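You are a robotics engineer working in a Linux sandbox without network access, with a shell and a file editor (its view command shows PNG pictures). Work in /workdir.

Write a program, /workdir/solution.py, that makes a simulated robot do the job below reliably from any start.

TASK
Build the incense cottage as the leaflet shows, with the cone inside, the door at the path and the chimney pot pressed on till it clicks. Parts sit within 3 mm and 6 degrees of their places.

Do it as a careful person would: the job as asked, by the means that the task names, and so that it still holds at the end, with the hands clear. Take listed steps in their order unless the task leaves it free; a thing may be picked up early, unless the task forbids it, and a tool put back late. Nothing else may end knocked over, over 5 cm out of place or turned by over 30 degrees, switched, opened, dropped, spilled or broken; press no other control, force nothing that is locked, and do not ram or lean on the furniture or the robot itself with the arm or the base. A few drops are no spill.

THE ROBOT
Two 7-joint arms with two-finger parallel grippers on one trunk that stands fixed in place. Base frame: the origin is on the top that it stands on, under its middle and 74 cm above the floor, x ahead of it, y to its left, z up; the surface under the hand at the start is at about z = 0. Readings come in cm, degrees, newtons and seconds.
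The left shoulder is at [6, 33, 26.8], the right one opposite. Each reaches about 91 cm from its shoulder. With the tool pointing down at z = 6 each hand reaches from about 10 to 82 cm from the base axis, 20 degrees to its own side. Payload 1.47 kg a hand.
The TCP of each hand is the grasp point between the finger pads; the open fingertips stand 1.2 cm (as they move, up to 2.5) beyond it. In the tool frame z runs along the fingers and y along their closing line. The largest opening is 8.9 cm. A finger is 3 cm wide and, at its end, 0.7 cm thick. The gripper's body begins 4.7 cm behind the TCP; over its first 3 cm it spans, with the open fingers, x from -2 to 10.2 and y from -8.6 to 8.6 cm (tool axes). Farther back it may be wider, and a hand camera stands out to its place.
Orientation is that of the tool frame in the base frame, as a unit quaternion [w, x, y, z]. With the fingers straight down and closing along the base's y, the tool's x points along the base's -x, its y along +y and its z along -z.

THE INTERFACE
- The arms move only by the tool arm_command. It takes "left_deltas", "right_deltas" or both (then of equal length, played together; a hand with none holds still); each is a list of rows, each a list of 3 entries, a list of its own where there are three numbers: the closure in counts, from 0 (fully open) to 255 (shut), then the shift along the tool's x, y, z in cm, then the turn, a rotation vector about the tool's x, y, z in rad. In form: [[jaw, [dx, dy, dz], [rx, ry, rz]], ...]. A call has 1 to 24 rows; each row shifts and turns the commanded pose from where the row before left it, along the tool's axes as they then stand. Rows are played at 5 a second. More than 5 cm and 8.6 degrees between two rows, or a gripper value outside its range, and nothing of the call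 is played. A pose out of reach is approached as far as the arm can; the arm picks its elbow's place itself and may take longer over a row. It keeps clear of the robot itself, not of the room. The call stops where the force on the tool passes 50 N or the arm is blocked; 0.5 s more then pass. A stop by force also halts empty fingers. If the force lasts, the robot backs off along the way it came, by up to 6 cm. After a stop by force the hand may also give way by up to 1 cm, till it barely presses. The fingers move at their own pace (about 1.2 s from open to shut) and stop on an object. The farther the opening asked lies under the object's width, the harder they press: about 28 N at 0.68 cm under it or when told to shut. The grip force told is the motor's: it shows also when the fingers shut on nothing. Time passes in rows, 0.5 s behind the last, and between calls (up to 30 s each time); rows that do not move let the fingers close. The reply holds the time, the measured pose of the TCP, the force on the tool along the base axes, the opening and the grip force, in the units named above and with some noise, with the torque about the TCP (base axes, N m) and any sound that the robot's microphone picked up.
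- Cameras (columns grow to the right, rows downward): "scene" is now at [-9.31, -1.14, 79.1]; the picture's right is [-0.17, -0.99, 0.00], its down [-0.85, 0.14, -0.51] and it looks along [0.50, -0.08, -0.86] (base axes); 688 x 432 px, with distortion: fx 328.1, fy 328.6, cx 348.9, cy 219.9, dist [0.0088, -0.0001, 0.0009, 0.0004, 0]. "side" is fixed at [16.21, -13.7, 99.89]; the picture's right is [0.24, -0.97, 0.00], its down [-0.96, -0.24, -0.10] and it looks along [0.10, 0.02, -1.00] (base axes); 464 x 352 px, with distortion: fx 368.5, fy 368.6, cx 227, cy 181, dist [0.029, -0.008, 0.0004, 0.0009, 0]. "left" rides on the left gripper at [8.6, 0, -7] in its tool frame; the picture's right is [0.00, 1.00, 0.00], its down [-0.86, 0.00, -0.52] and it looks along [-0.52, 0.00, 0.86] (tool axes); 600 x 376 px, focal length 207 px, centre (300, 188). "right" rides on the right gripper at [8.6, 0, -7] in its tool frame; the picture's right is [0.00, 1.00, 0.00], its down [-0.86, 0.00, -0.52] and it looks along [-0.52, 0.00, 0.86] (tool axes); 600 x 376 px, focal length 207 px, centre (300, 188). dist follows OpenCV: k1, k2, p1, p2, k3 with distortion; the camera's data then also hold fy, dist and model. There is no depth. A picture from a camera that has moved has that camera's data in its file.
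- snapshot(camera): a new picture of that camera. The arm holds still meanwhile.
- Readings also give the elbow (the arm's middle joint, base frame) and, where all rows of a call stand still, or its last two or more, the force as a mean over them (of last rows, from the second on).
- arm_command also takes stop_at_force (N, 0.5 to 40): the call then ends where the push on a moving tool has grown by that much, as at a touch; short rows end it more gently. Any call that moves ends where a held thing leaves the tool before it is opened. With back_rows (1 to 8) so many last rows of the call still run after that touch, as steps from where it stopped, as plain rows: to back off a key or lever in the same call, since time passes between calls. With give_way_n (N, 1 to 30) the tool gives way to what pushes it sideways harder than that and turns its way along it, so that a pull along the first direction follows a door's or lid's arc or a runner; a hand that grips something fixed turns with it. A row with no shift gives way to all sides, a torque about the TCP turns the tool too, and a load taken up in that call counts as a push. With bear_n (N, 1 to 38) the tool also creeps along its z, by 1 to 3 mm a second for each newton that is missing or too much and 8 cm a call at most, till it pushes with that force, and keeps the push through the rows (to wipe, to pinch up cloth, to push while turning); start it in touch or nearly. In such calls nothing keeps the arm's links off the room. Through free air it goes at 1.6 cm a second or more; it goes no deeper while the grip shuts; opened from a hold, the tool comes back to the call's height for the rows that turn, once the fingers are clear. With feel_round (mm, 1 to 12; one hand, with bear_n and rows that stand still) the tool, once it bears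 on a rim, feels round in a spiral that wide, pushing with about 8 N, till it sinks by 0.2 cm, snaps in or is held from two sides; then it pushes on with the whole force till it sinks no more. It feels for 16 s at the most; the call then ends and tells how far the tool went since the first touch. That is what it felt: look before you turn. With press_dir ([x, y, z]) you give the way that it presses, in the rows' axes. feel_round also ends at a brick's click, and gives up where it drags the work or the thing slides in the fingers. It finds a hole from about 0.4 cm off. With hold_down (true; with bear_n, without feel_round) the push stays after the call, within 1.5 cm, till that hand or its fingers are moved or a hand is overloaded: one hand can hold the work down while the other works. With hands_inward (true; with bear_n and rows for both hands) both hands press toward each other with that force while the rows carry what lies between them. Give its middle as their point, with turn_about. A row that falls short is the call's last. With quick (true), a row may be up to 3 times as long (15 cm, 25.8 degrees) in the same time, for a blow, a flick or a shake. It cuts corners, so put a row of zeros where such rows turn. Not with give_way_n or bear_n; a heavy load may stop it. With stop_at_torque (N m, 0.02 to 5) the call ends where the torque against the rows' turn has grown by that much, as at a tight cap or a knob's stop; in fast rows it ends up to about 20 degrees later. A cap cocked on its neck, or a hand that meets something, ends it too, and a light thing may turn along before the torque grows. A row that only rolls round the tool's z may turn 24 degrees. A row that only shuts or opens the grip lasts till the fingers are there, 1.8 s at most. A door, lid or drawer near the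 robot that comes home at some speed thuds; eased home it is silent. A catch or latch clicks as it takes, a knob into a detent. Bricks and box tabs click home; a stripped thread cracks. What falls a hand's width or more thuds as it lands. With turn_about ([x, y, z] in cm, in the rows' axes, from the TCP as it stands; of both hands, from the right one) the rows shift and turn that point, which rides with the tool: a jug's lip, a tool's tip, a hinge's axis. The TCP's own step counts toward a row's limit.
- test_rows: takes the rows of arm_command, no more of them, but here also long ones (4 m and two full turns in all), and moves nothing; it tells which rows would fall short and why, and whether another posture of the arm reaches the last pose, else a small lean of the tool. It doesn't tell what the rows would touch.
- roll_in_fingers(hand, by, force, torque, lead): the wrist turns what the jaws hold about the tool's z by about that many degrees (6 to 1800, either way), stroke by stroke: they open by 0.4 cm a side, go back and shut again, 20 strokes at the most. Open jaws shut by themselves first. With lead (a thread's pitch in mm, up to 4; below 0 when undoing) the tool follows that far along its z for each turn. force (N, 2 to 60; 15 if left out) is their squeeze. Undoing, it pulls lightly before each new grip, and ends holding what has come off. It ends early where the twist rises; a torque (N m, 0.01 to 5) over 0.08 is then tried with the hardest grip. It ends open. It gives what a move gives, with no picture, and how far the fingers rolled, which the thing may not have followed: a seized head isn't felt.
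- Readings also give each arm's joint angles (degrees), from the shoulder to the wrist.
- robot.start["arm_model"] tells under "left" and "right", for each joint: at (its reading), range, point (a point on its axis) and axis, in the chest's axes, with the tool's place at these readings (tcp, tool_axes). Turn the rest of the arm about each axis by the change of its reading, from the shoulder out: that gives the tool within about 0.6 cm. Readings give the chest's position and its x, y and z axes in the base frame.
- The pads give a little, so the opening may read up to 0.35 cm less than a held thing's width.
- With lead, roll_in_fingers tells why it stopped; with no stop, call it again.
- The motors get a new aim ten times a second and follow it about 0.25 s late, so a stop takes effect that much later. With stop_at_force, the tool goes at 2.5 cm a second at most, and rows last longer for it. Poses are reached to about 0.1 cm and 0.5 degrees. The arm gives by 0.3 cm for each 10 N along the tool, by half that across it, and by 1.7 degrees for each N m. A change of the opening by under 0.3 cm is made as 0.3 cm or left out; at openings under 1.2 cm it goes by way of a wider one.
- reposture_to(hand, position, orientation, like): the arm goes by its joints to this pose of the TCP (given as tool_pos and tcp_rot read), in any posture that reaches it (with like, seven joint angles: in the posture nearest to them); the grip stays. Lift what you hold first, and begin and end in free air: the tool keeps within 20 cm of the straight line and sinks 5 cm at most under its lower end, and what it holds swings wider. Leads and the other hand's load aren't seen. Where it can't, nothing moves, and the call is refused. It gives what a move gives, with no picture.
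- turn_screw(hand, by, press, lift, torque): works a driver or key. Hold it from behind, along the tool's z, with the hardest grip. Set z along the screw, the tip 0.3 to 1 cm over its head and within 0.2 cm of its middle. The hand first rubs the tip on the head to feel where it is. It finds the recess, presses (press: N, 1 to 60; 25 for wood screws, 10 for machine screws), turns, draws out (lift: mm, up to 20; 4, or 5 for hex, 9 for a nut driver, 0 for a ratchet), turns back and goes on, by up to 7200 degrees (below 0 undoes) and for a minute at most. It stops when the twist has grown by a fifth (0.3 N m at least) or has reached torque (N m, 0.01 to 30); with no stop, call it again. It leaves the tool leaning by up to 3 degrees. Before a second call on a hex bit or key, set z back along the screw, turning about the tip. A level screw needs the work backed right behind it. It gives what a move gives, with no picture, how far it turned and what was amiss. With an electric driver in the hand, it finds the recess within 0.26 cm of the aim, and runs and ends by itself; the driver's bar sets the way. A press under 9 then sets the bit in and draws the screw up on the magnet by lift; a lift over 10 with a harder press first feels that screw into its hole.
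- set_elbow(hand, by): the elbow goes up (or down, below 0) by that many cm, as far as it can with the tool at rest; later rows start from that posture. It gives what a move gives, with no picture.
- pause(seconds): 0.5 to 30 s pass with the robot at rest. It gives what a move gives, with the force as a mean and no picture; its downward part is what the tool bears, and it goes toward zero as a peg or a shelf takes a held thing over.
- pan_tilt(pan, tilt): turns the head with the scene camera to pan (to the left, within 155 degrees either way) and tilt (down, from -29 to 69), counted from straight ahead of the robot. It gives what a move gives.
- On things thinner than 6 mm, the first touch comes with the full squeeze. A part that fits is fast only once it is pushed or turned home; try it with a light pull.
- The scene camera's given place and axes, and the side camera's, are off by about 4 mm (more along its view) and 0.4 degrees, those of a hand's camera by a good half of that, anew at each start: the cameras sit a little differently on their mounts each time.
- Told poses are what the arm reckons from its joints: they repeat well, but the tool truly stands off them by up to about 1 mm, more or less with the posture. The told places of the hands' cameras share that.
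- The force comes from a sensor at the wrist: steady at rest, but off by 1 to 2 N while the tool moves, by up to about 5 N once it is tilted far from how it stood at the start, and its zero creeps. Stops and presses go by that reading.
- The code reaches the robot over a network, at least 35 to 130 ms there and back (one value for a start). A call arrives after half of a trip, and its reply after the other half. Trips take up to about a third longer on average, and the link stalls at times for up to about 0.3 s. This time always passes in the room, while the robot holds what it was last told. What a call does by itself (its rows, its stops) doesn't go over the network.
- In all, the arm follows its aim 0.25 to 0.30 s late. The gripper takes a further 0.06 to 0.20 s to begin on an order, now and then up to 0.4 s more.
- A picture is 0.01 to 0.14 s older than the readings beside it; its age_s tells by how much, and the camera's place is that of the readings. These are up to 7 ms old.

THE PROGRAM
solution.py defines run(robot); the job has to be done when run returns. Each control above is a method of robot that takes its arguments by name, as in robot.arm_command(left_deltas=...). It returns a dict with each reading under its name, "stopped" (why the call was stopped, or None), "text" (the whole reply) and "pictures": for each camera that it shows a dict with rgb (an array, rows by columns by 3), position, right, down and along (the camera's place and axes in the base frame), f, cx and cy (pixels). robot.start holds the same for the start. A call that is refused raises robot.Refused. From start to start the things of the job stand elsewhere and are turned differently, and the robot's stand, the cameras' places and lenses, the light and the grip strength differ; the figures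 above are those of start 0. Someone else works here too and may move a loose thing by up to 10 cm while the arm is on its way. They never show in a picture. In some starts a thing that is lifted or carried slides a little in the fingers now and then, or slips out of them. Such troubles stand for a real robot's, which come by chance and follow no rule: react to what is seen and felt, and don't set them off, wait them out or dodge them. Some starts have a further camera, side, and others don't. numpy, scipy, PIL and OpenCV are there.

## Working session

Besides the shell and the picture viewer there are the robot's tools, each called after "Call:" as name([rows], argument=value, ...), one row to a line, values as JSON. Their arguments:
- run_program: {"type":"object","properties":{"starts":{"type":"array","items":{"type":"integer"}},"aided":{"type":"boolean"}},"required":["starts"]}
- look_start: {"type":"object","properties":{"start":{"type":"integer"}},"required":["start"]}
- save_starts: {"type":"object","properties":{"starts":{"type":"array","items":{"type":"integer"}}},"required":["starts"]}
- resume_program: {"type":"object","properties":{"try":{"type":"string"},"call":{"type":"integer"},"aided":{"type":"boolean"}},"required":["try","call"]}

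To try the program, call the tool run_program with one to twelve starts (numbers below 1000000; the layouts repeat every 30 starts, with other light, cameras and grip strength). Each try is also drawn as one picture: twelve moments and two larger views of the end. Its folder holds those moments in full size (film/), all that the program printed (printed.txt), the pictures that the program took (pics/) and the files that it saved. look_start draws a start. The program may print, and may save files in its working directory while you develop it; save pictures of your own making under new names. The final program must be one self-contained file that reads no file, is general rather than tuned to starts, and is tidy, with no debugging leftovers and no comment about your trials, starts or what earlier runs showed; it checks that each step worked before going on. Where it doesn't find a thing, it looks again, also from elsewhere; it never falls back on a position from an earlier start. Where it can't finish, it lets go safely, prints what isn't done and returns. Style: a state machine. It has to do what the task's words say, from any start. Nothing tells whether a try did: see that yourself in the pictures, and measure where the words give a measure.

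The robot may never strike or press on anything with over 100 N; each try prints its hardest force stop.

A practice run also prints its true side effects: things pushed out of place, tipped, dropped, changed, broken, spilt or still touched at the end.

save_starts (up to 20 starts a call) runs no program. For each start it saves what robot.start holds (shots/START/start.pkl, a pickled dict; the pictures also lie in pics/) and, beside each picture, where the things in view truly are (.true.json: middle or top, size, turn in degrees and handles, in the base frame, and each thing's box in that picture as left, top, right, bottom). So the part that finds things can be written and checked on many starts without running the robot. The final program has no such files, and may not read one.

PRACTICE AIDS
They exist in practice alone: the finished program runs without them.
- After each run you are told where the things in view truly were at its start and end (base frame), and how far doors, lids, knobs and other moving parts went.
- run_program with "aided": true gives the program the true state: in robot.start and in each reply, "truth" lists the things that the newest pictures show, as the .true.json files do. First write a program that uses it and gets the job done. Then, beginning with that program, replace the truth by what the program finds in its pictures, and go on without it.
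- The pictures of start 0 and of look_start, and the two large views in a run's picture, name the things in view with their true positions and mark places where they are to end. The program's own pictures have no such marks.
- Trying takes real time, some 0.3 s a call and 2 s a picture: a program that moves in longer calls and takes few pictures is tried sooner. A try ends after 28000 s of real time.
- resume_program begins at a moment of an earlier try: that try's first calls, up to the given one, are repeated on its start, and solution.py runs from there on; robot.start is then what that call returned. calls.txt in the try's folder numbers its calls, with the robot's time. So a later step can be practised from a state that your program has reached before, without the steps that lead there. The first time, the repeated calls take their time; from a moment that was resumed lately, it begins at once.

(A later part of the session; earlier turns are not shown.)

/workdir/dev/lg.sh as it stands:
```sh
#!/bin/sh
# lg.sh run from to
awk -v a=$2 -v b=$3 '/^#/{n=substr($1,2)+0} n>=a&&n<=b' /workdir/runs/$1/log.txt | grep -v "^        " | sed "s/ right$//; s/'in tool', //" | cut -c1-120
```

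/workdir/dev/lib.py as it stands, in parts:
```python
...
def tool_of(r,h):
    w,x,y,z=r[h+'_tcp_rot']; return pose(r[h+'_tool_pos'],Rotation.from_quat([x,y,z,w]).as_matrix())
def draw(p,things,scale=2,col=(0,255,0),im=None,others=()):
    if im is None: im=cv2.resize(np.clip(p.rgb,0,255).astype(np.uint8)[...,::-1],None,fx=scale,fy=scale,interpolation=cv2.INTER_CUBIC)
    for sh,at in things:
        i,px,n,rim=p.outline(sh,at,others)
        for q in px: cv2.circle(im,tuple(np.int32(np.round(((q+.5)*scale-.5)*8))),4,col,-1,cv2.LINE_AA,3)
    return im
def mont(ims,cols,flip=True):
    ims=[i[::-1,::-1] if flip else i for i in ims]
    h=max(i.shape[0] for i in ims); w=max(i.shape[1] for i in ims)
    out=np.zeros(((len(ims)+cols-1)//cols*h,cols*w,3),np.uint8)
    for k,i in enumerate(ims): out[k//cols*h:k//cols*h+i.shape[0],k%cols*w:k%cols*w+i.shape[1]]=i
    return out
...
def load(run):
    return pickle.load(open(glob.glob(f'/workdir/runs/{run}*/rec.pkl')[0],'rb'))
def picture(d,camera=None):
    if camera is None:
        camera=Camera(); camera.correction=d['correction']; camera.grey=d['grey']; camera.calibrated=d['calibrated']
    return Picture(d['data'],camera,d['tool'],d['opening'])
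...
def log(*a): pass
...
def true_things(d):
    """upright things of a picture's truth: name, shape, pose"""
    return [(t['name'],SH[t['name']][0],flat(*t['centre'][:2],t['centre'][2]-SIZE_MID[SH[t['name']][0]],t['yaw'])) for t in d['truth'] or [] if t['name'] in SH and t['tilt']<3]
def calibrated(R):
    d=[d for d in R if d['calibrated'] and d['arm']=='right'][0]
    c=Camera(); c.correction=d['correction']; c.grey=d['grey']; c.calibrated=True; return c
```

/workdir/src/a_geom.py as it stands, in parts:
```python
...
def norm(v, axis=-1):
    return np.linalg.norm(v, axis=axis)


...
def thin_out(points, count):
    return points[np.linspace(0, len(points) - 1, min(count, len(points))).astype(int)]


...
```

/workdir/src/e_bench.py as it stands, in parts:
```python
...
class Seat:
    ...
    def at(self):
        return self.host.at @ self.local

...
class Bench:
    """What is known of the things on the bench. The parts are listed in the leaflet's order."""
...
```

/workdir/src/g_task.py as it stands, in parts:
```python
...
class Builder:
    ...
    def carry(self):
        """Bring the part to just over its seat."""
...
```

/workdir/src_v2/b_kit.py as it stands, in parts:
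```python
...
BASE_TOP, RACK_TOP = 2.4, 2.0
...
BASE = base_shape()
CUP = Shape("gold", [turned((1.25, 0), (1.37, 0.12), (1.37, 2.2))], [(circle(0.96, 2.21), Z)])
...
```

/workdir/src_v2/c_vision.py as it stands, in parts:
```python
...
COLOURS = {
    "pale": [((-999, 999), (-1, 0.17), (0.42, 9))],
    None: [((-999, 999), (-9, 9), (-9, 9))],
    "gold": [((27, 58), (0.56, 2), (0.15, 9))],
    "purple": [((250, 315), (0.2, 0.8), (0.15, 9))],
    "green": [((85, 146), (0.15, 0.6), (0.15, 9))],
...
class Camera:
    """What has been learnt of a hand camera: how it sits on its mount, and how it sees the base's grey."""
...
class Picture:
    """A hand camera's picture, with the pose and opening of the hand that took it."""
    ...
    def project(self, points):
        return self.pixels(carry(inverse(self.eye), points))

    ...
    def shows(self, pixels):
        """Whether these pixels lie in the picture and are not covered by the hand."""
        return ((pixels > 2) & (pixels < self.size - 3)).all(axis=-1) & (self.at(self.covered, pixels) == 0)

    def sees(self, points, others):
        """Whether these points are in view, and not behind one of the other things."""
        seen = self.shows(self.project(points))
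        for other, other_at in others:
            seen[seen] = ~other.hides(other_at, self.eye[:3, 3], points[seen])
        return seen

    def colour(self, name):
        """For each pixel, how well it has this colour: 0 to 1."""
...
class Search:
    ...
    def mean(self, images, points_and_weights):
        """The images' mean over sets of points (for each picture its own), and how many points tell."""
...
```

```bash
cd /workdir && cat > /tmp/v.py <<'EOF'
exec(open('/workdir/dev/lib.py').read())
R=load('029_start44'); ims=[]
for d in R[:1]:
    p=picture(d); ims+= [np.uint8(p.rgb[...,::-1]), cv2.cvtColor(np.uint8(255*p.colour('pale')),cv2.COLOR_GRAY2BGR)]
    b=[x for x in true_things(d) if x[1] is BASE][0][2]
    px=p.project(carry(b,[(x, y, BASE_TOP) for x in np.arange(3, 9.5, 0.5) for y in (-6, -5, -4, -1, 0, 1, 2, 6)])); print(np.median(p.at(p.rgb,px),axis=0))
R=load('029_start48')
for d in R[7:8]:
    p=picture(d); ims+= [np.uint8(p.rgb[...,::-1]), cv2.cvtColor(np.uint8(255*p.colour('gold')),cv2.COLOR_GRAY2BGR)]
cv2.imwrite('/tmp/a.png',mont(ims,2))
import os
for r in sorted(glob.glob('runs/0[2][0-9]*/log.txt')):
    for l in open(r):
        if 'calibrated' in l: print(r[5:17],l.split(']')[1].strip(),end=' | '); break
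EOF
python3 /tmp/v.py
```

```text
[164.1505  194.12228 204.12592]
020_start16/ [159. 165. 164. | 020_start20/ [163. 162. 155. | 020_start4/l [176. 175. 169. | 020_start9/l [170. 170. 163. | 023_start16/ [159. 165. 164. | 023_start19/ [153. 152. 145. | 023_start27/ [162. 161. 154. | 023_start3/l [174. 166. 152. | 023_start6/l [177. 173. 168. | 023_start9/l [170. 170. 163. | 027_start10/ [187. 181. 171. | 027_start12/ [173. 178. 175. | 027_start2/l [150. 155. 152. | 027_start6/l [177. 173. 168. | 027_start7/l [153. 157. 155. | 027_start8/l [159. 156. 151. | 028_start30/ [168. 172. 169. | 028_start31/ [179. 177. 170. | 028_start34/ [176. 170. 164. | 028_start35/ [164. 164. 155. | 028_start39/ [175. 166. 153. | 028_start41/ [139. 145. 142. | 029_start43/ [155. 157. 153. | 029_start45/ [176. 176. 173. | 029_start47/ [166. 166. 161. | 029_start48/ [168. 162. 153. | 029_start50/ [151. 152. 146. | 
```

View /tmp/a.png

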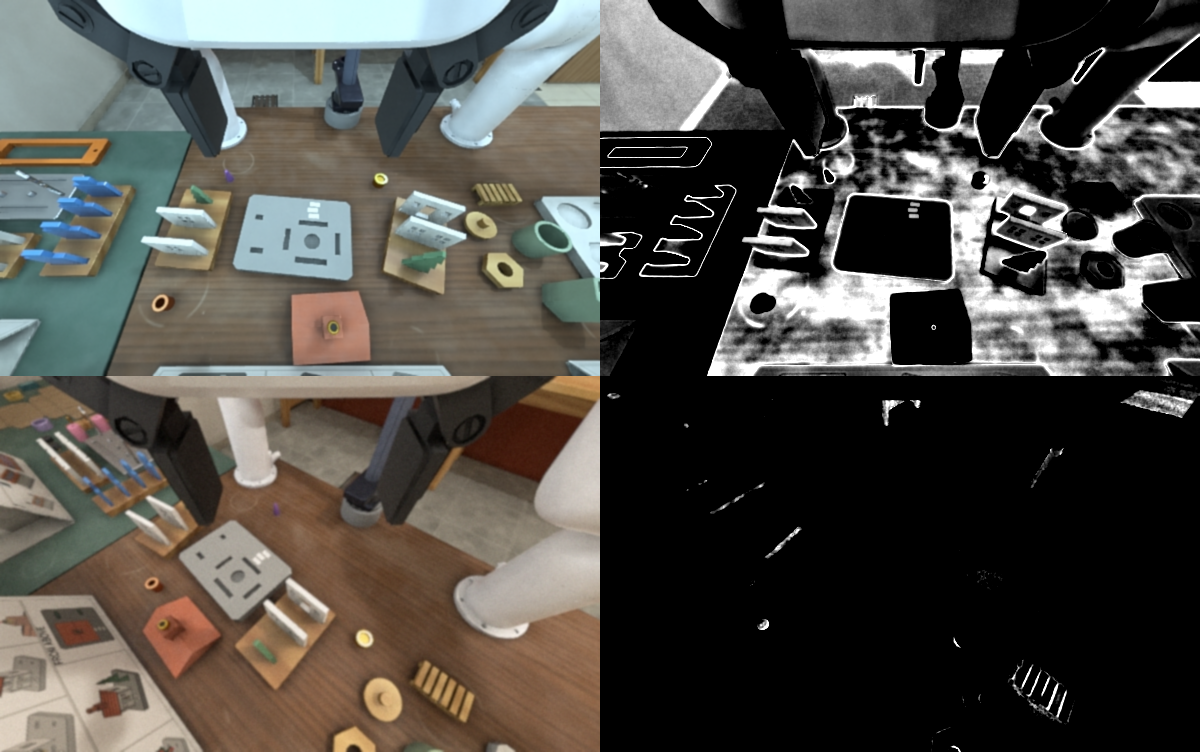

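Call:
save_starts(starts=[1000,1001,1002,1003,1004,1005,1006,1007,1008,1009,1010,1011,1012,1013,1014,1015,1016,1017,1018,1019])

```text
shots/1000: start.pkl, pics/000_scene.true.json, pics/000_right.true.json, pics/000_left.true.json, pics/000_side.true.json
shots/1001: start.pkl, pics/000_scene.true.json, pics/000_right.true.json, pics/000_left.true.json, pics/000_side.true.json
shots/1002: start.pkl, pics/000_scene.true.json, pics/000_right.true.json, pics/000_left.true.json, pics/000_side.true.json
shots/1003: start.pkl, pics/000_scene.true.json, pics/000_right.true.json, pics/000_left.true.json, pics/000_side.true.json
shots/1004: start.pkl, pics/000_scene.true.json, pics/000_right.true.json, pics/000_left.true.json, pics/000_side.true.json
shots/1005: start.pkl, pics/000_scene.true.json, pics/000_right.true.json, pics/000_left.true.json, pics/000_side.true.json
shots/1006: start.pkl, pics/000_scene.true.json, pics/000_right.true.json, pics/000_left.true.json, pics/000_side.true.json
shots/1007: start.pkl, pics/000_scene.true.json, pics/000_right.true.json, pics/000_left.true.json, pics/000_side.true.json
shots/1008: start.pkl, pics/000_scene.true.json, pics/000_right.true.json, pics/000_left.true.json, pics/000_side.true.json
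shots/1009: start.pkl, pics/000_scene.true.json, pics/000_right.true.json, pics/000_left.true.json, pics/000_side.true.json
shots/1010: start.pkl, pics/000_scene.true.json, pics/000_right.true.json, pics/000_left.true.json, pics/000_side.true.json
shots/1011: start.pkl, pics/000_scene.true.json, pics/000_right.true.json, pics/000_left.true.json, pics/000_side.true.json
shots/1012: start.pkl, pics/000_scene.true.json, pics/000_right.true.json, pics/000_left.true.json, pics/000_side.true.json
shots/1013: start.pkl, pics/000_scene.true.json, pics/000_right.true.json, pics/000_left.true.json, pics/000_side.true.json
shots/1014: start.pkl, pics/000_scene.true.json, pics/000_right.true.json, pics/000_left.true.json, pics/000_side.true.json
shots/1015: start.pkl, pics/000_scene.true.json, pics/000_right.true.json, pics/000_left.true.json, pics/000_side.true.json
shots/1016: start.pkl, pics/000_scene.true.json, pics/000_right.true.json, pics/000_left.true.json, pics/000_side.true.json
shots/1017: start.pkl, pics/000_scene.true.json, pics/000_right.true.json, pics/000_left.true.json, pics/000_side.true.json
shots/1018: start.pkl, pics/000_scene.true.json, pics/000_right.true.json, pics/000_left.true.json, pics/000_side.true.json
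shots/1019: start.pkl, pics/000_scene.true.json, pics/000_right.true.json, pics/000_left.true.json, pics/000_side.true.json
```

```bash
cd /workdir && ls shots | wc -l; ls shots | tr '\n' ' '; du -sh shots runs; df -h /workdir | tail -1
```

```text
50
0 1 10 1000 1001 1002 1003 1004 1005 1006 1007 1008 1009 1010 1011 1012 1013 1014 1015 1016 1017 1018 1019 11 12 13 14 15 16 17 18 19 2 20 21 22 23 24 25 26 27 28 29 3 4 5 6 7 8 9 197M	shots
2.8G	runs
/dev/vda        252G  4.6G   77G   6% /
```

Call:
save_starts(starts=[1020,1021,1022,1023,1024,1025,1026,1027,1028,1029,1030,1031,1032,1033,1034,1035,1036,1037,1038,1039])

```text
shots/1020: start.pkl, pics/000_scene.true.json, pics/000_right.true.json, pics/000_left.true.json, pics/000_side.true.json
shots/1021: start.pkl, pics/000_scene.true.json, pics/000_right.true.json, pics/000_left.true.json, pics/000_side.true.json
shots/1022: start.pkl, pics/000_scene.true.json, pics/000_right.true.json, pics/000_left.true.json, pics/000_side.true.json
shots/1023: start.pkl, pics/000_scene.true.json, pics/000_right.true.json, pics/000_left.true.json, pics/000_side.true.json
shots/1024: start.pkl, pics/000_scene.true.json, pics/000_right.true.json, pics/000_left.true.json, pics/000_side.true.json
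shots/1025: start.pkl, pics/000_scene.true.json, pics/000_right.true.json, pics/000_left.true.json, pics/000_side.true.json
shots/1026: start.pkl, pics/000_scene.true.json, pics/000_right.true.json, pics/000_left.true.json, pics/000_side.true.json
shots/1027: start.pkl, pics/000_scene.true.json, pics/000_right.true.json, pics/000_left.true.json, pics/000_side.true.json
shots/1028: start.pkl, pics/000_scene.true.json, pics/000_right.true.json, pics/000_left.true.json, pics/000_side.true.json
shots/1029: start.pkl, pics/000_scene.true.json, pics/000_right.true.json, pics/000_left.true.json, pics/000_side.true.json
shots/1030: start.pkl, pics/000_scene.true.json, pics/000_right.true.json, pics/000_left.true.json, pics/000_side.true.json
shots/1031: start.pkl, pics/000_scene.true.json, pics/000_right.true.json, pics/000_left.true.json, pics/000_side.true.json
shots/1032: start.pkl, pics/000_scene.true.json, pics/000_right.true.json, pics/000_left.true.json, pics/000_side.true.json
shots/1033: start.pkl, pics/000_scene.true.json, pics/000_right.true.json, pics/000_left.true.json, pics/000_side.true.json
shots/1034: start.pkl, pics/000_scene.true.json, pics/000_right.true.json, pics/000_left.true.json, pics/000_side.true.json
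shots/1035: start.pkl, pics/000_scene.true.json, pics/000_right.true.json, pics/000_left.true.json, pics/000_side.true.json
shots/1036: start.pkl, pics/000_scene.true.json, pics/000_right.true.json, pics/000_left.true.json, pics/000_side.true.json
shots/1037: start.pkl, pics/000_scene.true.json, pics/000_right.true.json, pics/000_left.true.json, pics/000_side.true.json
shots/1038: start.pkl, pics/000_scene.true.json, pics/000_right.true.json, pics/000_left.true.json, pics/000_side.true.json
shots/1039: start.pkl, pics/000_scene.true.json, pics/000_right.true.json, pics/000_left.true.json, pics/000_side.true.json
```

Call:
save_starts(starts=[1040,1041,1042,1043,1044,1045,1046,1047,1048,1049,1050,1051,1052,1053,1054,1055,1056,1057,1058,1059])

```text
shots/1040: start.pkl, pics/000_scene.true.json, pics/000_right.true.json, pics/000_left.true.json, pics/000_side.true.json
shots/1041: start.pkl, pics/000_scene.true.json, pics/000_right.true.json, pics/000_left.true.json, pics/000_side.true.json
shots/1042: start.pkl, pics/000_scene.true.json, pics/000_right.true.json, pics/000_left.true.json, pics/000_side.true.json
shots/1043: start.pkl, pics/000_scene.true.json, pics/000_right.true.json, pics/000_left.true.json, pics/000_side.true.json
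shots/1044: start.pkl, pics/000_scene.true.json, pics/000_right.true.json, pics/000_left.true.json, pics/000_side.true.json
shots/1045: start.pkl, pics/000_scene.true.json, pics/000_right.true.json, pics/000_left.true.json, pics/000_side.true.json
shots/1046: start.pkl, pics/000_scene.true.json, pics/000_right.true.json, pics/000_left.true.json, pics/000_side.true.json
shots/1047: start.pkl, pics/000_scene.true.json, pics/000_right.true.json, pics/000_left.true.json, pics/000_side.true.json
shots/1048: start.pkl, pics/000_scene.true.json, pics/000_right.true.json, pics/000_left.true.json, pics/000_side.true.json
shots/1049: start.pkl, pics/000_scene.true.json, pics/000_right.true.json, pics/000_left.true.json, pics/000_side.true.json
shots/1050: start.pkl, pics/000_scene.true.json, pics/000_right.true.json, pics/000_left.true.json, pics/000_side.true.json
shots/1051: start.pkl, pics/000_scene.true.json, pics/000_right.true.json, pics/000_left.true.json, pics/000_side.true.json
shots/1052: start.pkl, pics/000_scene.true.json, pics/000_right.true.json, pics/000_left.true.json, pics/000_side.true.json
shots/1053: start.pkl, pics/000_scene.true.json, pics/000_right.true.json, pics/000_left.true.json, pics/000_side.true.json
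shots/1054: start.pkl, pics/000_scene.true.json, pics/000_right.true.json, pics/000_left.true.json, pics/000_side.true.json
shots/1055: start.pkl, pics/000_scene.true.json, pics/000_right.true.json, pics/000_left.true.json, pics/000_side.true.json
shots/1056: start.pkl, pics/000_scene.true.json, pics/000_right.true.json, pics/000_left.true.json, pics/000_side.true.json
shots/1057: start.pkl, pics/000_scene.true.json, pics/000_right.true.json, pics/000_left.true.json, pics/000_side.true.json
shots/1058: start.pkl, pics/000_scene.true.json, pics/000_right.true.json, pics/000_left.true.json, pics/000_side.true.json
shots/1059: start.pkl, pics/000_scene.true.json, pics/000_right.true.json, pics/000_left.true.json, pics/000_side.true.json
```

Call:
save_starts(starts=[1060,1061,1062,1063,1064,1065,1066,1067,1068,1069,1070,1071,1072,1073,1074,1075,1076,1077,44,48])

```text
shots/1060: start.pkl, pics/000_scene.true.json, pics/000_right.true.json, pics/000_left.true.json, pics/000_side.true.json
shots/1061: start.pkl, pics/000_scene.true.json, pics/000_right.true.json, pics/000_left.true.json, pics/000_side.true.json
shots/1062: start.pkl, pics/000_scene.true.json, pics/000_right.true.json, pics/000_left.true.json, pics/000_side.true.json
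shots/1063: start.pkl, pics/000_scene.true.json, pics/000_right.true.json, pics/000_left.true.json, pics/000_side.true.json
shots/1064: start.pkl, pics/000_scene.true.json, pics/000_right.true.json, pics/000_left.true.json, pics/000_side.true.json
shots/1065: start.pkl, pics/000_scene.true.json, pics/000_right.true.json, pics/000_left.true.json, pics/000_side.true.json
shots/1066: start.pkl, pics/000_scene.true.json, pics/000_right.true.json, pics/000_left.true.json, pics/000_side.true.json
shots/1067: start.pkl, pics/000_scene.true.json, pics/000_right.true.json, pics/000_left.true.json, pics/000_side.true.json
shots/1068: start.pkl, pics/000_scene.true.json, pics/000_right.true.json, pics/000_left.true.json, pics/000_side.true.json
shots/1069: start.pkl, pics/000_scene.true.json, pics/000_right.true.json, pics/000_left.true.json, pics/000_side.true.json
shots/1070: start.pkl, pics/000_scene.true.json, pics/000_right.true.json, pics/000_left.true.json, pics/000_side.true.json
shots/1071: start.pkl, pics/000_scene.true.json, pics/000_right.true.json, pics/000_left.true.json, pics/000_side.true.json
shots/1072: start.pkl, pics/000_scene.true.json, pics/000_right.true.json, pics/000_left.true.json, pics/000_side.true.json
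shots/1073: start.pkl, pics/000_scene.true.json, pics/000_right.true.json, pics/000_left.true.json, pics/000_side.true.json
shots/1074: start.pkl, pics/000_scene.true.json, pics/000_right.true.json, pics/000_left.true.json, pics/000_side.true.json
shots/1075: start.pkl, pics/000_scene.true.json, pics/000_right.true.json, pics/000_left.true.json, pics/000_side.true.json
shots/1076: start.pkl, pics/000_scene.true.json, pics/000_right.true.json, pics/000_left.true.json, pics/000_side.true.json
shots/1077: start.pkl, pics/000_scene.true.json, pics/000_right.true.json, pics/000_left.true.json, pics/000_side.true.json
shots/44: start.pkl, pics/000_scene.true.json, pics/000_right.true.json, pics/000_left.true.json, pics/000_side.true.json
shots/48: start.pkl, pics/000_scene.true.json, pics/000_right.true.json, pics/000_left.true.json, pics/000_side.true.json
```

```bash
cd /workdir && cat > dev/shots.py <<'EOF'
exec(open('/workdir/dev/lib.py').read())
STARTS=sorted(int(s) for s in os.listdir('/workdir/shots'))
def shot(s,h='right',camera=None):
    st=pickle.load(open(f'/workdir/shots/{s}/start.pkl','rb'))
    p=Picture(st['pictures'][h],camera or Camera(),tool_of(st,h),st[h+'_opening'])
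    th={}
    for f in glob.glob(f'/workdir/shots/{s}/pics/*.true.json'):
        for t in json.load(open(f))['things']: th[(t['name'],tuple(t['centre']))]=dict(t,tilt=0)
    return p,true_things(dict(truth=list(th.values())))
PLAIN=[(x, y, BASE_TOP) for x in np.arange(3, 9.5, 0.5) for y in (-6, -5, -4, -1, 0, 1, 2, 6)]
def true_grey(p,T):
    b=[x for x in T if x[1] is BASE]
    if not b: return None
    pts=carry(b[0][2],PLAIN); seen=p.sees(pts,[x[1:] for x in T if x[1] is not BASE])
    return np.median(p.at(p.rgb,p.project(pts[seen])),axis=0) if seen.sum()>20 else None
EOF
cat > /tmp/v.py <<'EOF'
exec(open('/workdir/dev/shots.py').read())
G=[];ims=[]
for s in STARTS:
  for h in ('right','left'):
    p,T=shot(s,h); g=true_grey(p,T)
    if g is not None: G.append((s,h,g,p))
A=np.array([g[2] for g in G]); L=np.log(A[:,[0,2]]/A[:,1:2]); print(len(G)); print('log r/g, b/g pct',np.percentile(L,[0,2,10,50,90,98,100],axis=0).round(2).T,'green',np.percentile(A[:,1],[0,2,10,50,90,98,100]))
o=np.argsort(-norm(L-np.median(L,axis=0)))[:6].tolist()+np.argsort(A[:,1])[[0,1,-1]].tolist()
for k in o: print(G[k][:3])
cv2.imwrite('/tmp/a.png',mont([cv2.resize(np.uint8(G[k][3].rgb[...,::-1]),None,fx=.66,fy=.66) for k in o],3))
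EOF
python3 /tmp/v.py
```

```text
204
log r/g, b/g pct [[-0.2  -0.07 -0.03  0.    0.04  0.06  0.07]
 [-0.1  -0.09 -0.07 -0.04 -0.02 -0.    0.08]] green [119.9541626  139.05156738 149.31630402 165.8971405  182.78092651
 195.30982697 217.9276886 ]
(1073, 'right', array([146.93143, 180.01819, 194.78174], dtype=float32))
(44, 'right', array([172.32504, 203.37833, 213.94058], dtype=float32))
(1075, 'right', array([151.20108, 166.3321 , 172.58698], dtype=float32))
(1048, 'right', array([176.28691, 191.02512, 189.05481], dtype=float32))
(1067, 'left', array([150.82854, 162.07086, 162.0003 ], dtype=float32))
(19, 'left', array([174.69583, 163.06865, 148.16385], dtype=float32))
(1023, 'right', array([117.66063, 119.95416, 116.31714], dtype=float32))
(1005, 'left', array([133.06978, 129.03809, 120.41781], dtype=float32))
(1039, 'right', array([211.43198, 217.92769, 211.41254], dtype=float32))
```

View /tmp/a.png

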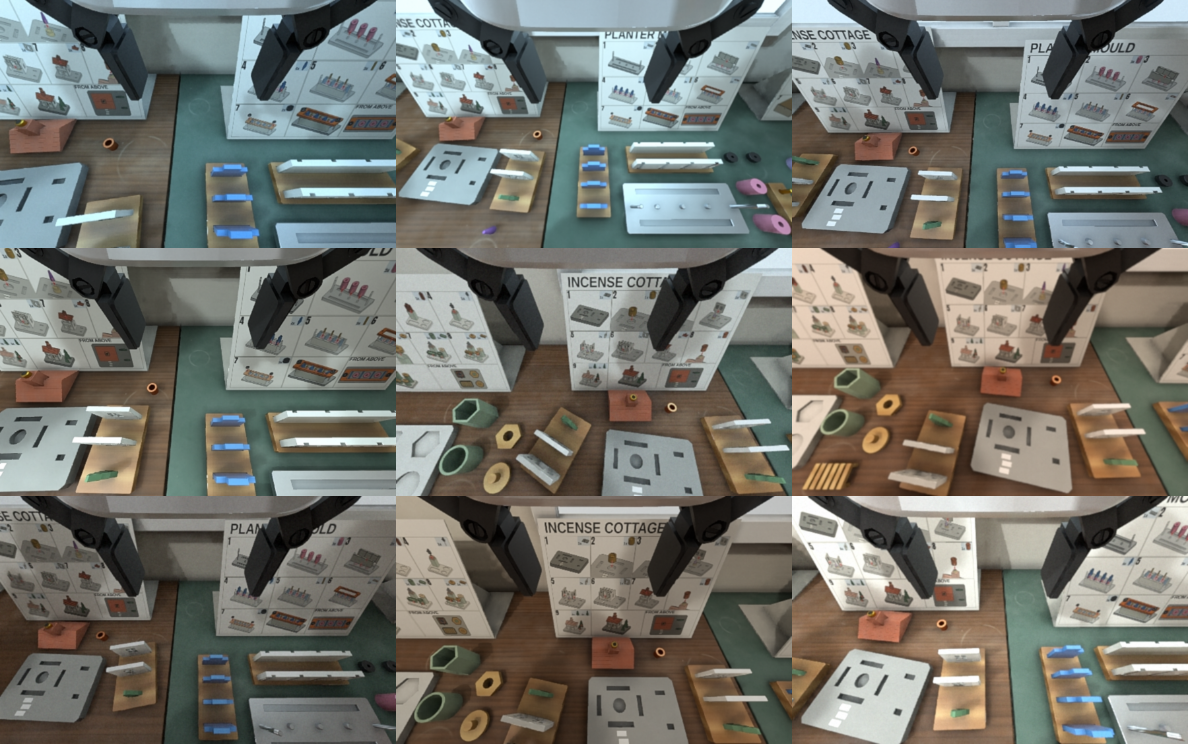

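```bash
cd /workdir && cat > /tmp/v.py <<'EOF'
exec(open('/workdir/dev/shots.py').read())
def est(p):
    rgb=p.rgb[(p.covered==0)&(p.rgb.max(axis=2)<250)]; low=rgb.min(axis=1)
    return np.median(rgb[low>np.percentile(low,90)],axis=0)
E=[]
def add(p,T,tag):
    g=true_grey(p,T)
    if g is None: return
    r=g/est(p); E.append((1-r.min()/r.max(),r.max(),1-(g/(152,150,143)).min()/(g/(152,150,143)).max(),tag))
for s in STARTS:
    for h in ('right','left'): add(*shot(s,h),s)
A=np.array([e[:3] for e in E]); print(np.percentile(A,[0,50,90,98,100],axis=0).round(2).T)
E=[]; cups=[]
for r in sorted(glob.glob('runs/02[0-9]*/rec.pkl')):
    R=pickle.load(open(r,'rb'))
    if not R or R[0]['state']!='find_base' or not R[0]['truth']: continue
    add(picture(R[0]),true_things(R[0]),r)
    if not any(d['calibrated'] for d in R): continue
    cam=calibrated(R); row=[]
    for d in R[5:8]:
        for n,sh,at in true_things(d):
            if sh is CUP:
                p=picture(d,cam); c=p.project(carry(at,CUP.middle))
                if p.shows(c): row.append(cv2.resize(np.uint8(np.clip(cv2.getRectSubPix(p.rgb,(30,30),tuple(map(float,c))),0,255))[...,::-1],None,fx=3,fy=3,interpolation=cv2.INTER_CUBIC))
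    cups+=row[:2]
A=np.array([e[:3] for e in E]); print(len(E),np.percentile(A,[0,50,90,98,100],axis=0).round(2).T)
for s in STARTS:
    for h in ('right','left'):
        p,T=shot(s,h)
        for n,sh,at in T:
            if sh is CUP:
                c=p.project(carry(at,CUP.middle))
                if p.sees(carry(at,[CUP.middle]),[x[1:] for x in T if x[1] is not CUP])[0]: cups.append(cv2.resize(np.uint8(np.clip(cv2.getRectSubPix(p.rgb,(30,30),tuple(map(float,c))),0,255))[...,::-1],None,fx=3,fy=3,interpolation=cv2.INTER_CUBIC))
print(len(cups)); cv2.imwrite('/tmp/a.png',mont(cups[:140],14,False))
EOF
python3 /tmp/v.py
```

```text
[[0.   0.04 0.06 0.06 0.07]
 [0.73 0.85 0.91 0.96 0.98]
 [0.   0.03 0.07 0.12 0.29]]
28 [[0.01 0.03 0.05 0.06 0.06]
 [0.83 0.91 0.97 0.99 0.99]
 [0.01 0.03 0.08 0.16 0.24]]
104
```

View /tmp/a.png

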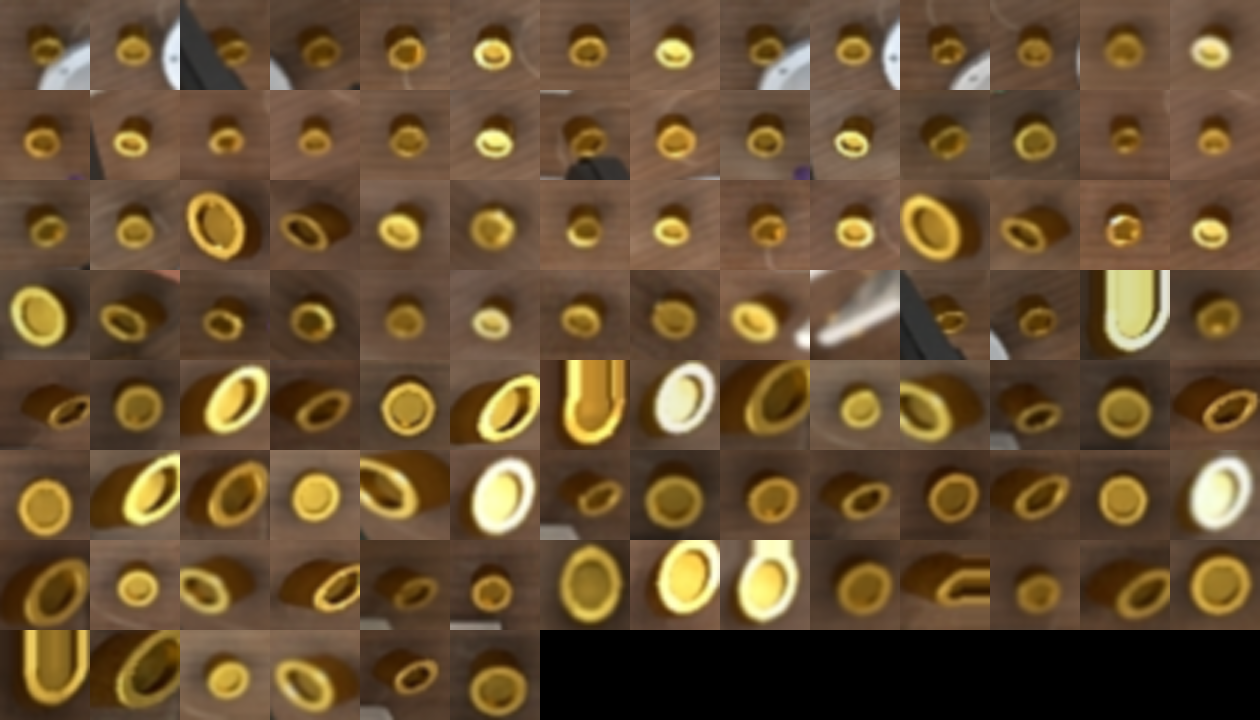

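```bash
cd /workdir && cat > dev/t20.py <<'EOF'
# colour coverage of every part over all lights
exec(open('/workdir/dev/shots.py').read())
if not os.path.exists('/tmp/cov.pkl'):
    D=[]
    def add(p,T,tag):
        hsv=cv2.cvtColor(np.float32(p.rgb/p.camera.grey/2),cv2.COLOR_RGB2HSV); hsv[...,0]=(hsv[...,0]+30)%360-30; hsv[...,2]*=2
        for n,sh,at in T:
            if sh.colour is None: continue
            pts=carry(at,sh.middle+0.8*(thin_out(sh.skin,200)-sh.middle)); seen=p.sees(pts,[x[1:] for x in T if x[2] is not at])
            if seen.mean()>0.7: D.append((n,tag,p.at(hsv,p.project(pts[seen])),p.at(p.rgb,p.project(pts[seen]))))
    for s in STARTS:
        for h in ('right','left'):
            p,T=shot(s,h); g=true_grey(p,T)
            if g is not None: p.camera.grey=g; add(p,T,'%d%s'%(s,h[0]))
    for r in sorted(glob.glob('runs/02[0-9]*/rec.pkl')):
        R=pickle.load(open(r,'rb'))
        if not R or R[0]['state']!='find_base' or not R[0]['truth'] or not any(d['calibrated'] for d in R): continue
        cam=calibrated(R)
        for k,d in enumerate(R[:11]): add(picture(d,cam),true_things(d),r[5:16]+'#%d'%k)
    pickle.dump(D,open('/tmp/cov.pkl','wb'))
D=pickle.load(open('/tmp/cov.pkl','rb'))
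def cov(name,v):
    return np.max([np.min([np.clip(0.5+np.minimum(x-lo,hi-x)/soft,0,1) for x,(lo,hi),soft in zip(v.T,r,(4,0.1,0.15))],axis=0) for r in COLOURS[name]],axis=0)
if __name__=='__main__':
  for n in SH:
    c=sorted([(cov(SH[n][0].colour,v).mean(),tag,np.median(v,axis=0).round(2).tolist()) for m,tag,v,_ in D if m==n],key=first)
    if c: print(n,len(c),np.percentile([x[0] for x in c],[0,2,10,50]).round(2),[(t,[round(x,2) for x in m]) for _,t,m in c[:(8 if 'cup' in n else 3)]])
EOF
rm -f /tmp/cov.pkl; python3 dev/t20.py
```

```text
cottage base 397 [0.86 0.9  0.94 0.97] [('020_start20#10', [42.65, 0.01, 0.87]), ('027_start6/#10', [198.93, 0.01, 0.9]), ('020_start9/#10', [202.15, 0.01, 0.88])]
door wall 203 [0.41 0.64 0.83 0.94] [('020_start16#10', [29.84, 0.17, 0.79]), ('1020l', [26.56, 0.07, 0.73]), ('1071l', [28.37, 0.03, 1.27])]
two-window wall 271 [0.49 0.56 0.78 0.97] [('1040l', [31.87, 0.24, 0.73]), ('1061l', [29.71, 0.24, 0.68]), ('029_start43#6', [26.74, 0.18, 0.91])]
end wall 679 [0.29 0.62 0.84 0.98] [('020_start16#8', [28.36, 0.21, 0.74]), ('1035l', [30.38, 0.21, 0.82]), ('1005l', [30.57, 0.18, 0.88])]
tall fir 297 [0.47 0.51 0.64 0.87] [('029_start43#6', [58.6, 0.26, 0.67]), ('1005l', [64.35, 0.29, 0.59]), ('0r', [75.81, 0.25, 0.59])]
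short fir 286 [0.38 0.48 0.6  0.82] [('1005l', [44.54, 0.34, 0.72]), ('028_start31#7', [78.9, 0.25, 0.64]), ('1030r', [70.59, 0.3, 0.77])]
burner cup 281 [0.01 0.24 0.72 0.96] [('029_start48#7', [46.7, 0.26, 1.38]), ('1035r', [44.63, 0.14, 1.47]), ('1012r', [56.88, 0.24, 1.44]), ('1054r', [52.26, 0.31, 1.42]), ('15r', [42.31, 0.21, 1.45]), ('029_start45#8', [41.7, 0.12, 1.35]), ('023_start27#8', [45.19, 0.31, 1.44]), ('028_start30#8', [35.21, 0.12, 1.39])]
incense cone 246 [0.47 0.63 0.79 0.98] [('1064r', [273.58, 0.3, 0.67]), ('020_start16#8', [285.56, 0.39, 0.61]), ('1021r', [273.92, 0.4, 0.58])]
cottage roof 400 [0.71 0.8  0.82 0.85] [('1070r', [14.22, 0.5, 1.04]), ('20r', [14.59, 0.51, 0.91]), ('26l', [14.74, 0.52, 0.85])]
chimney pot 390 [0.2  0.36 0.49 0.7 ] [('12l', [27.13, 0.38, 1.08]), ('029_start48#9', [27.15, 0.44, 0.92]), ('029_start45#0', [27.57, 0.41, 1.28])]
```

```bash
cd /workdir && dev/lg.sh 029_start50 66 76 | grep -v "refit \(base\|rack\)\|   seat" | head -60; dev/lg.sh 029_start50 108 120 | grep -v "refit \(base\|rack\)\|   seat"
```

```text
#66 357s/333/43 plan roof
    option 0.0 base  tilts 0 0 rolls 76.0 249.0 True
#67 357s/334/44 approach roof
    picture 43 ([45.5, -23.0, 3.6], -90.0, 0, [0.03, -0.1, 10.4])
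    refit roof 0.94 [-0.01 -0.03  0.  ] 0.2
#68 363s/337/44 take roof
    picture 44 ([44.9, -26.0, 3.6], -89.0, 0, [3.07, 0.57, 3.35])
    refit roof 0.6 [-0.   -0.02  0.06] 0.0
    gripped 0.0 [0.1, -0.5, 0.5] [ 0.032  0.007 -0.076]
    TAKE FAILED None 0.06210499862000078
#69 372s/342/44 survey roof
    picture 45 ([44.9, -26.0, 3.6], -89.0, 0, [4.77, 13.91, 29.38])
    picture 46 ([44.9, -26.0, 3.6], -89.0, 0, [1.83, -14.82, 29.4])
    picture 47 ([44.9, -26.0, 3.6], -89.0, 0, [-13.72, 32.97, 29.37])
    refit roof 0.5 [-0.56 -0.63  0.15] 0.3
    refit chimney pot 0.8 [-0.    0.03  0.  ] 1.4
    refit short fir 0.89 [-0.03  0.03  0.01] 0.7
    refit tall fir 0.93 [-0.   -0.01 -0.  ] 0.4
    faces []
#70 390s/356/47 choose roof
#71 390s/356/47 plan roof
    option 0.1 base  tilts 0 0 rolls 257.0 69.0 True
#72 390s/357/47 approach roof
    picture 48 ([44.9, -26.0, 3.6], -89.0, 0, [-2.39, 0.11, 10.56])
    refit roof 0.38 [-0.    0.14 -0.  ] 0.1
#73 400s/361/47 survey roof
    picture 49 ([44.9, -26.0, 3.6], -89.0, 0, [5.02, 13.89, 29.44])
    picture 50 ([44.9, -26.0, 3.6], -89.0, 0, [1.79, -14.65, 29.43])
    picture 51 ([44.9, -26.0, 3.6], -89.0, 0, [-13.31, 32.99, 29.56])
    refit chimney pot 0.89 [ 0.   -0.01 -0.02] 0.3
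    refit short fir 0.88 [-0.   -0.03 -0.01] 0.2
    refit tall fir 0.93 [ 0.02  0.01 -0.01] 0.5
    candidate roof 0.93 [ 44.9 -25.9  -0. ]
    faces []
#74 418s/375/51 choose roof
#75 418s/375/51 plan roof
    option 0.1 base  tilts 0 0 rolls 261.0 69.0 True
#76 418s/377/51 approach roof
    picture 52 ([44.9, -26.0, 3.6], -89.0, 0, [-0.16, -0.16, 10.34])
    refit roof 0.94 [-0.01 -0.03  0.  ] 0.0
#108 566s/500/58 take tall fir
    picture 72 ([40.6, -4.5, 6.0], -97.0, 0, [-0.06, 0.0, 2.92])
    refit tall fir 0.87 [-0.01 -0.08 -0.1 ] 0.3
    gripped 0.87 [0.0, 0.1, 0.7] [-0.071  0.017  0.039]
#109 574s/505/58 carry tall fir
    STOP  the held thing left the tool; the commanded pose is now the measured one
    TRAVEL FAILED stopped in row 5 (right hand): the held thing left the tool; the commanded pose is now the measured on
#110 576s/507/58 lost tall fir
    LOST tall fir [40.82 -5.38 20.59]
#111 579s/509/58 survey tall fir
    picture 73 ([43.6, -12.2, 0.5], -27.0, 90, [3.56, 0.18, 32.51])
    picture 74 ([43.6, -12.2, 0.5], -27.0, 90, [-6.43, -26.12, 32.56])
    picture 75 ([43.6, -12.2, 0.5], -27.0, 90, [-5.67, 21.74, 32.54])
    UNSEATED two-window wall 0.86 0.96 0.63 8.3
    candidate tall fir 0.28 [39.7 18.1  1.9]
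    candidate tall fir 0.24 [30.7 15.9  2.1]
    candidate tall fir 0.45 [40.8 16.2  2. ]
    candidate tall fir 0.31 [31.  17.5  1.9]
    candidate tall fir 0.32 [ 43.2 -14.4   2. ]
    faces []
    fallen tall fir 0.9 (array([ 43.5, -12.3,   0.5]), 91)
#112 596s/591/129 choose tall fir
#113 596s/591/129 examine two-window wall
    picture 76 ([36.7, -22.8, 5.3], 89.0, 0, [2.56, -0.38, 16.11])
    picture 77 ([36.7, -22.8, 5.3], 89.0, 0, [3.27, -0.41, 13.11])
    picture 78 ([36.7, -22.8, 5.3], 89.0, 0, [3.48, 0.14, 16.09])
    picture 79 ([36.7, -22.8, 5.3], 89.0, 0, [2.8, 0.54, 11.68])
#114 646s/615/129 choose two-window wall
#115 646s/615/129 examine tall fir
    picture 80 ([43.6, -12.2, 0.5], -27.0, 90, [2.91, 0.12, 11.97])
    picture 81 ([43.6, -12.2, 0.5], -27.0, 90, [3.11, 0.04, 13.51])
    picture 82 ([43.6, -12.2, 0.5], -27.0, 90, [3.12, -0.15, 15.09])
    picture 83 ([43.6, -12.2, 0.5], -27.0, 90, [2.84, -0.11, 12.03])
    fallen tall fir 0.81 (array([ 43.5, -12.3,   0.5]), 92)
#116 662s/639/143 plan tall fir
#117 662s/639/143 finish tall fir
```

```bash
cd /workdir && cat > dev/pic.py <<'EOF'
# pic.py run i j k ... : montage of recorded pictures with the known things drawn in
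exec(open('/workdir/dev/lib.py').read())
R=load(sys.argv[1]); B=Bench(); ims=[]
for k in sys.argv[2:]:
    d=R[int(k)]; p=picture(d)
    th=[(t.shape,at) for t,(n,at,_) in zip(B.things,d['things']) if at is not None]
    ims.append(draw(p,th if os.environ.get('D') else [],1))
cv2.imwrite('/tmp/a.png',mont(ims,2))
EOF
python3 - <<'EOF'
import pickle
R=pickle.load(open('/workdir/runs/029_start50/rec.pkl','rb')); print([(i,d['state']) for i,d in enumerate(R)][-10:])
EOF
python3 dev/pic.py 029_start50 -1 -3
```

```text
[(74, 'survey'), (75, 'survey'), (76, 'examine'), (77, 'examine'), (78, 'examine'), (79, 'examine'), (80, 'examine'), (81, 'examine'), (82, 'examine'), (83, 'examine')]
```

View /tmp/a.png

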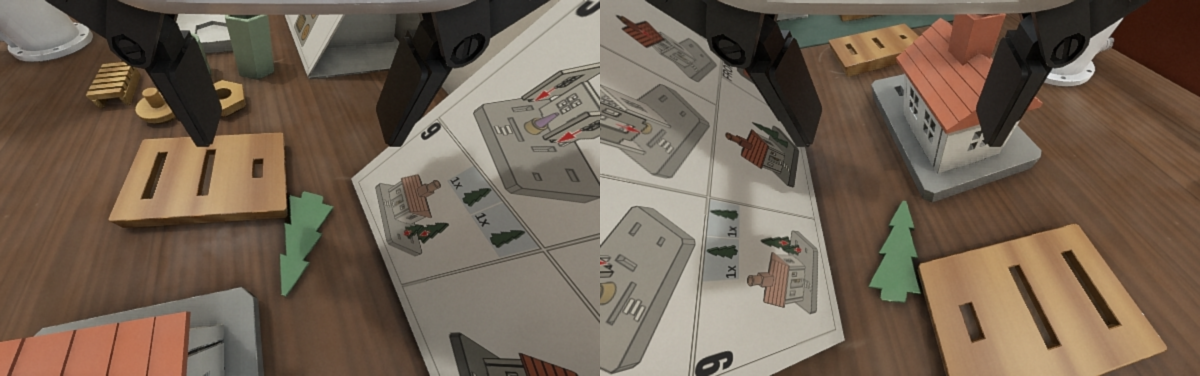

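```bash
cd /workdir && grep -H "LOST" runs/0[12]*/log.txt | sed 's/runs.//; s/.log.txt: */ /' | cut -c1-90; python3 - <<'EOF'
import glob,re,numpy as np,collections
S=collections.defaultdict(list)
for f in glob.glob('/workdir/runs/02[789]*/log.txt'):
    st=None
    for l in open(f):
        if l[0]=='#': st=l.split()[2]
        m=re.match(r'\s+refit (.*?) ([\d.]+) \[',l)
        if m and st in('take','approach','align','survey'): S[st,m[1]].append(float(m[2]))
for k in sorted(S): print(k,len(S[k]),np.sort(S[k])[:4],np.median(S[k]))
EOF
```

```text
016_start7 LOST burner cup [ 28.31 -19.29   7.78]
016_start7 LOST burner cup [ 36.17 -10.3    7.65]
016_start7 LOST burner cup [ 35.41 -12.01   7.45]
023_start9 LOST burner cup [ 24.48 -13.29   7.52]
027_start10 LOST burner cup [ 21.51 -31.41   7.74]
027_start10 LOST burner cup [ 32.32 -19.71   7.53]
027_start7 LOST burner cup [ 29.57 -17.76   7.7 ]
027_start7 LOST inner end wall [ 42.51 -31.91  18.87]
029_start50 LOST outer end wall [ 40.15 -42.88  18.84]
029_start50 LOST tall fir [40.82 -5.38 20.59]
('align', 'base') 162 [0.81 0.82 0.82 0.83] 0.97
('align', 'roof') 17 [0.77 0.81 0.9  0.9 ] 0.94
('approach', 'burner cup') 19 [0.83 0.85 0.86 0.87] 0.93
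('approach', 'chimney pot') 16 [0.79 0.93 0.93 0.94] 0.965
('approach', 'door wall') 16 [0.93 0.94 0.95 0.96] 0.99
('approach', 'incense cone') 18 [0.98 1.   1.   1.  ] 1.0
('approach', 'inner end wall') 17 [0.94 0.94 0.96 0.98] 1.0
('approach', 'outer end wall') 17 [0.94 0.95 0.96 0.96] 1.0
('approach', 'roof') 19 [0.38 0.88 0.89 0.91] 0.92
('approach', 'short fir') 16 [0.84 0.85 0.88 0.89] 0.94
('approach', 'tall fir') 16 [0.6  0.68 0.72 0.74] 0.855
('approach', 'two-window wall') 16 [0.95 0.96 0.99 1.  ] 1.0
('survey', 'base') 36 [0.86 0.86 0.87 0.89] 0.95
('survey', 'chimney pot') 18 [0.64 0.66 0.66 0.68] 0.765
('survey', 'door wall') 33 [0.83 0.83 0.84 0.85] 0.9
('survey', 'incense cone') 14 [0.95 0.97 0.97 0.97] 0.97
('survey', 'inner end wall') 33 [0.82 0.84 0.84 0.85] 0.9
('survey', 'outer end wall') 32 [0.83 0.84 0.86 0.87] 0.9
('survey', 'rack') 38 [0.72 0.73 0.73 0.74] 0.8
('survey', 'roof') 17 [0.5  0.85 0.86 0.86] 0.88
('survey', 'short fir') 18 [0.74 0.76 0.77 0.77] 0.83
('survey', 'tall fir') 18 [0.63 0.66 0.67 0.68] 0.775
('survey', 'two-window wall') 31 [0.83 0.83 0.84 0.85] 0.9
('take', 'burner cup') 19 [0.8  0.84 0.84 0.86] 0.9
('take', 'chimney pot') 16 [0.91 0.91 0.93 0.93] 0.94
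('take', 'door wall') 16 [0.86 0.93 0.94 0.94] 0.96
('take', 'incense cone') 18 [0.94 0.95 0.97 0.98] 0.99
('take', 'inner end wall') 17 [0.91 0.92 0.92 0.93] 0.96
('take', 'outer end wall') 17 [0.91 0.94 0.94 0.95] 0.96
('take', 'roof') 18 [0.6  0.88 0.89 0.92] 0.93
('take', 'short fir') 16 [0.84 0.85 0.9  0.9 ] 0.94
('take', 'tall fir') 16 [0.73 0.8  0.82 0.83] 0.9
('take', 'two-window wall') 16 [0.91 0.93 0.93 0.94] 0.96
```

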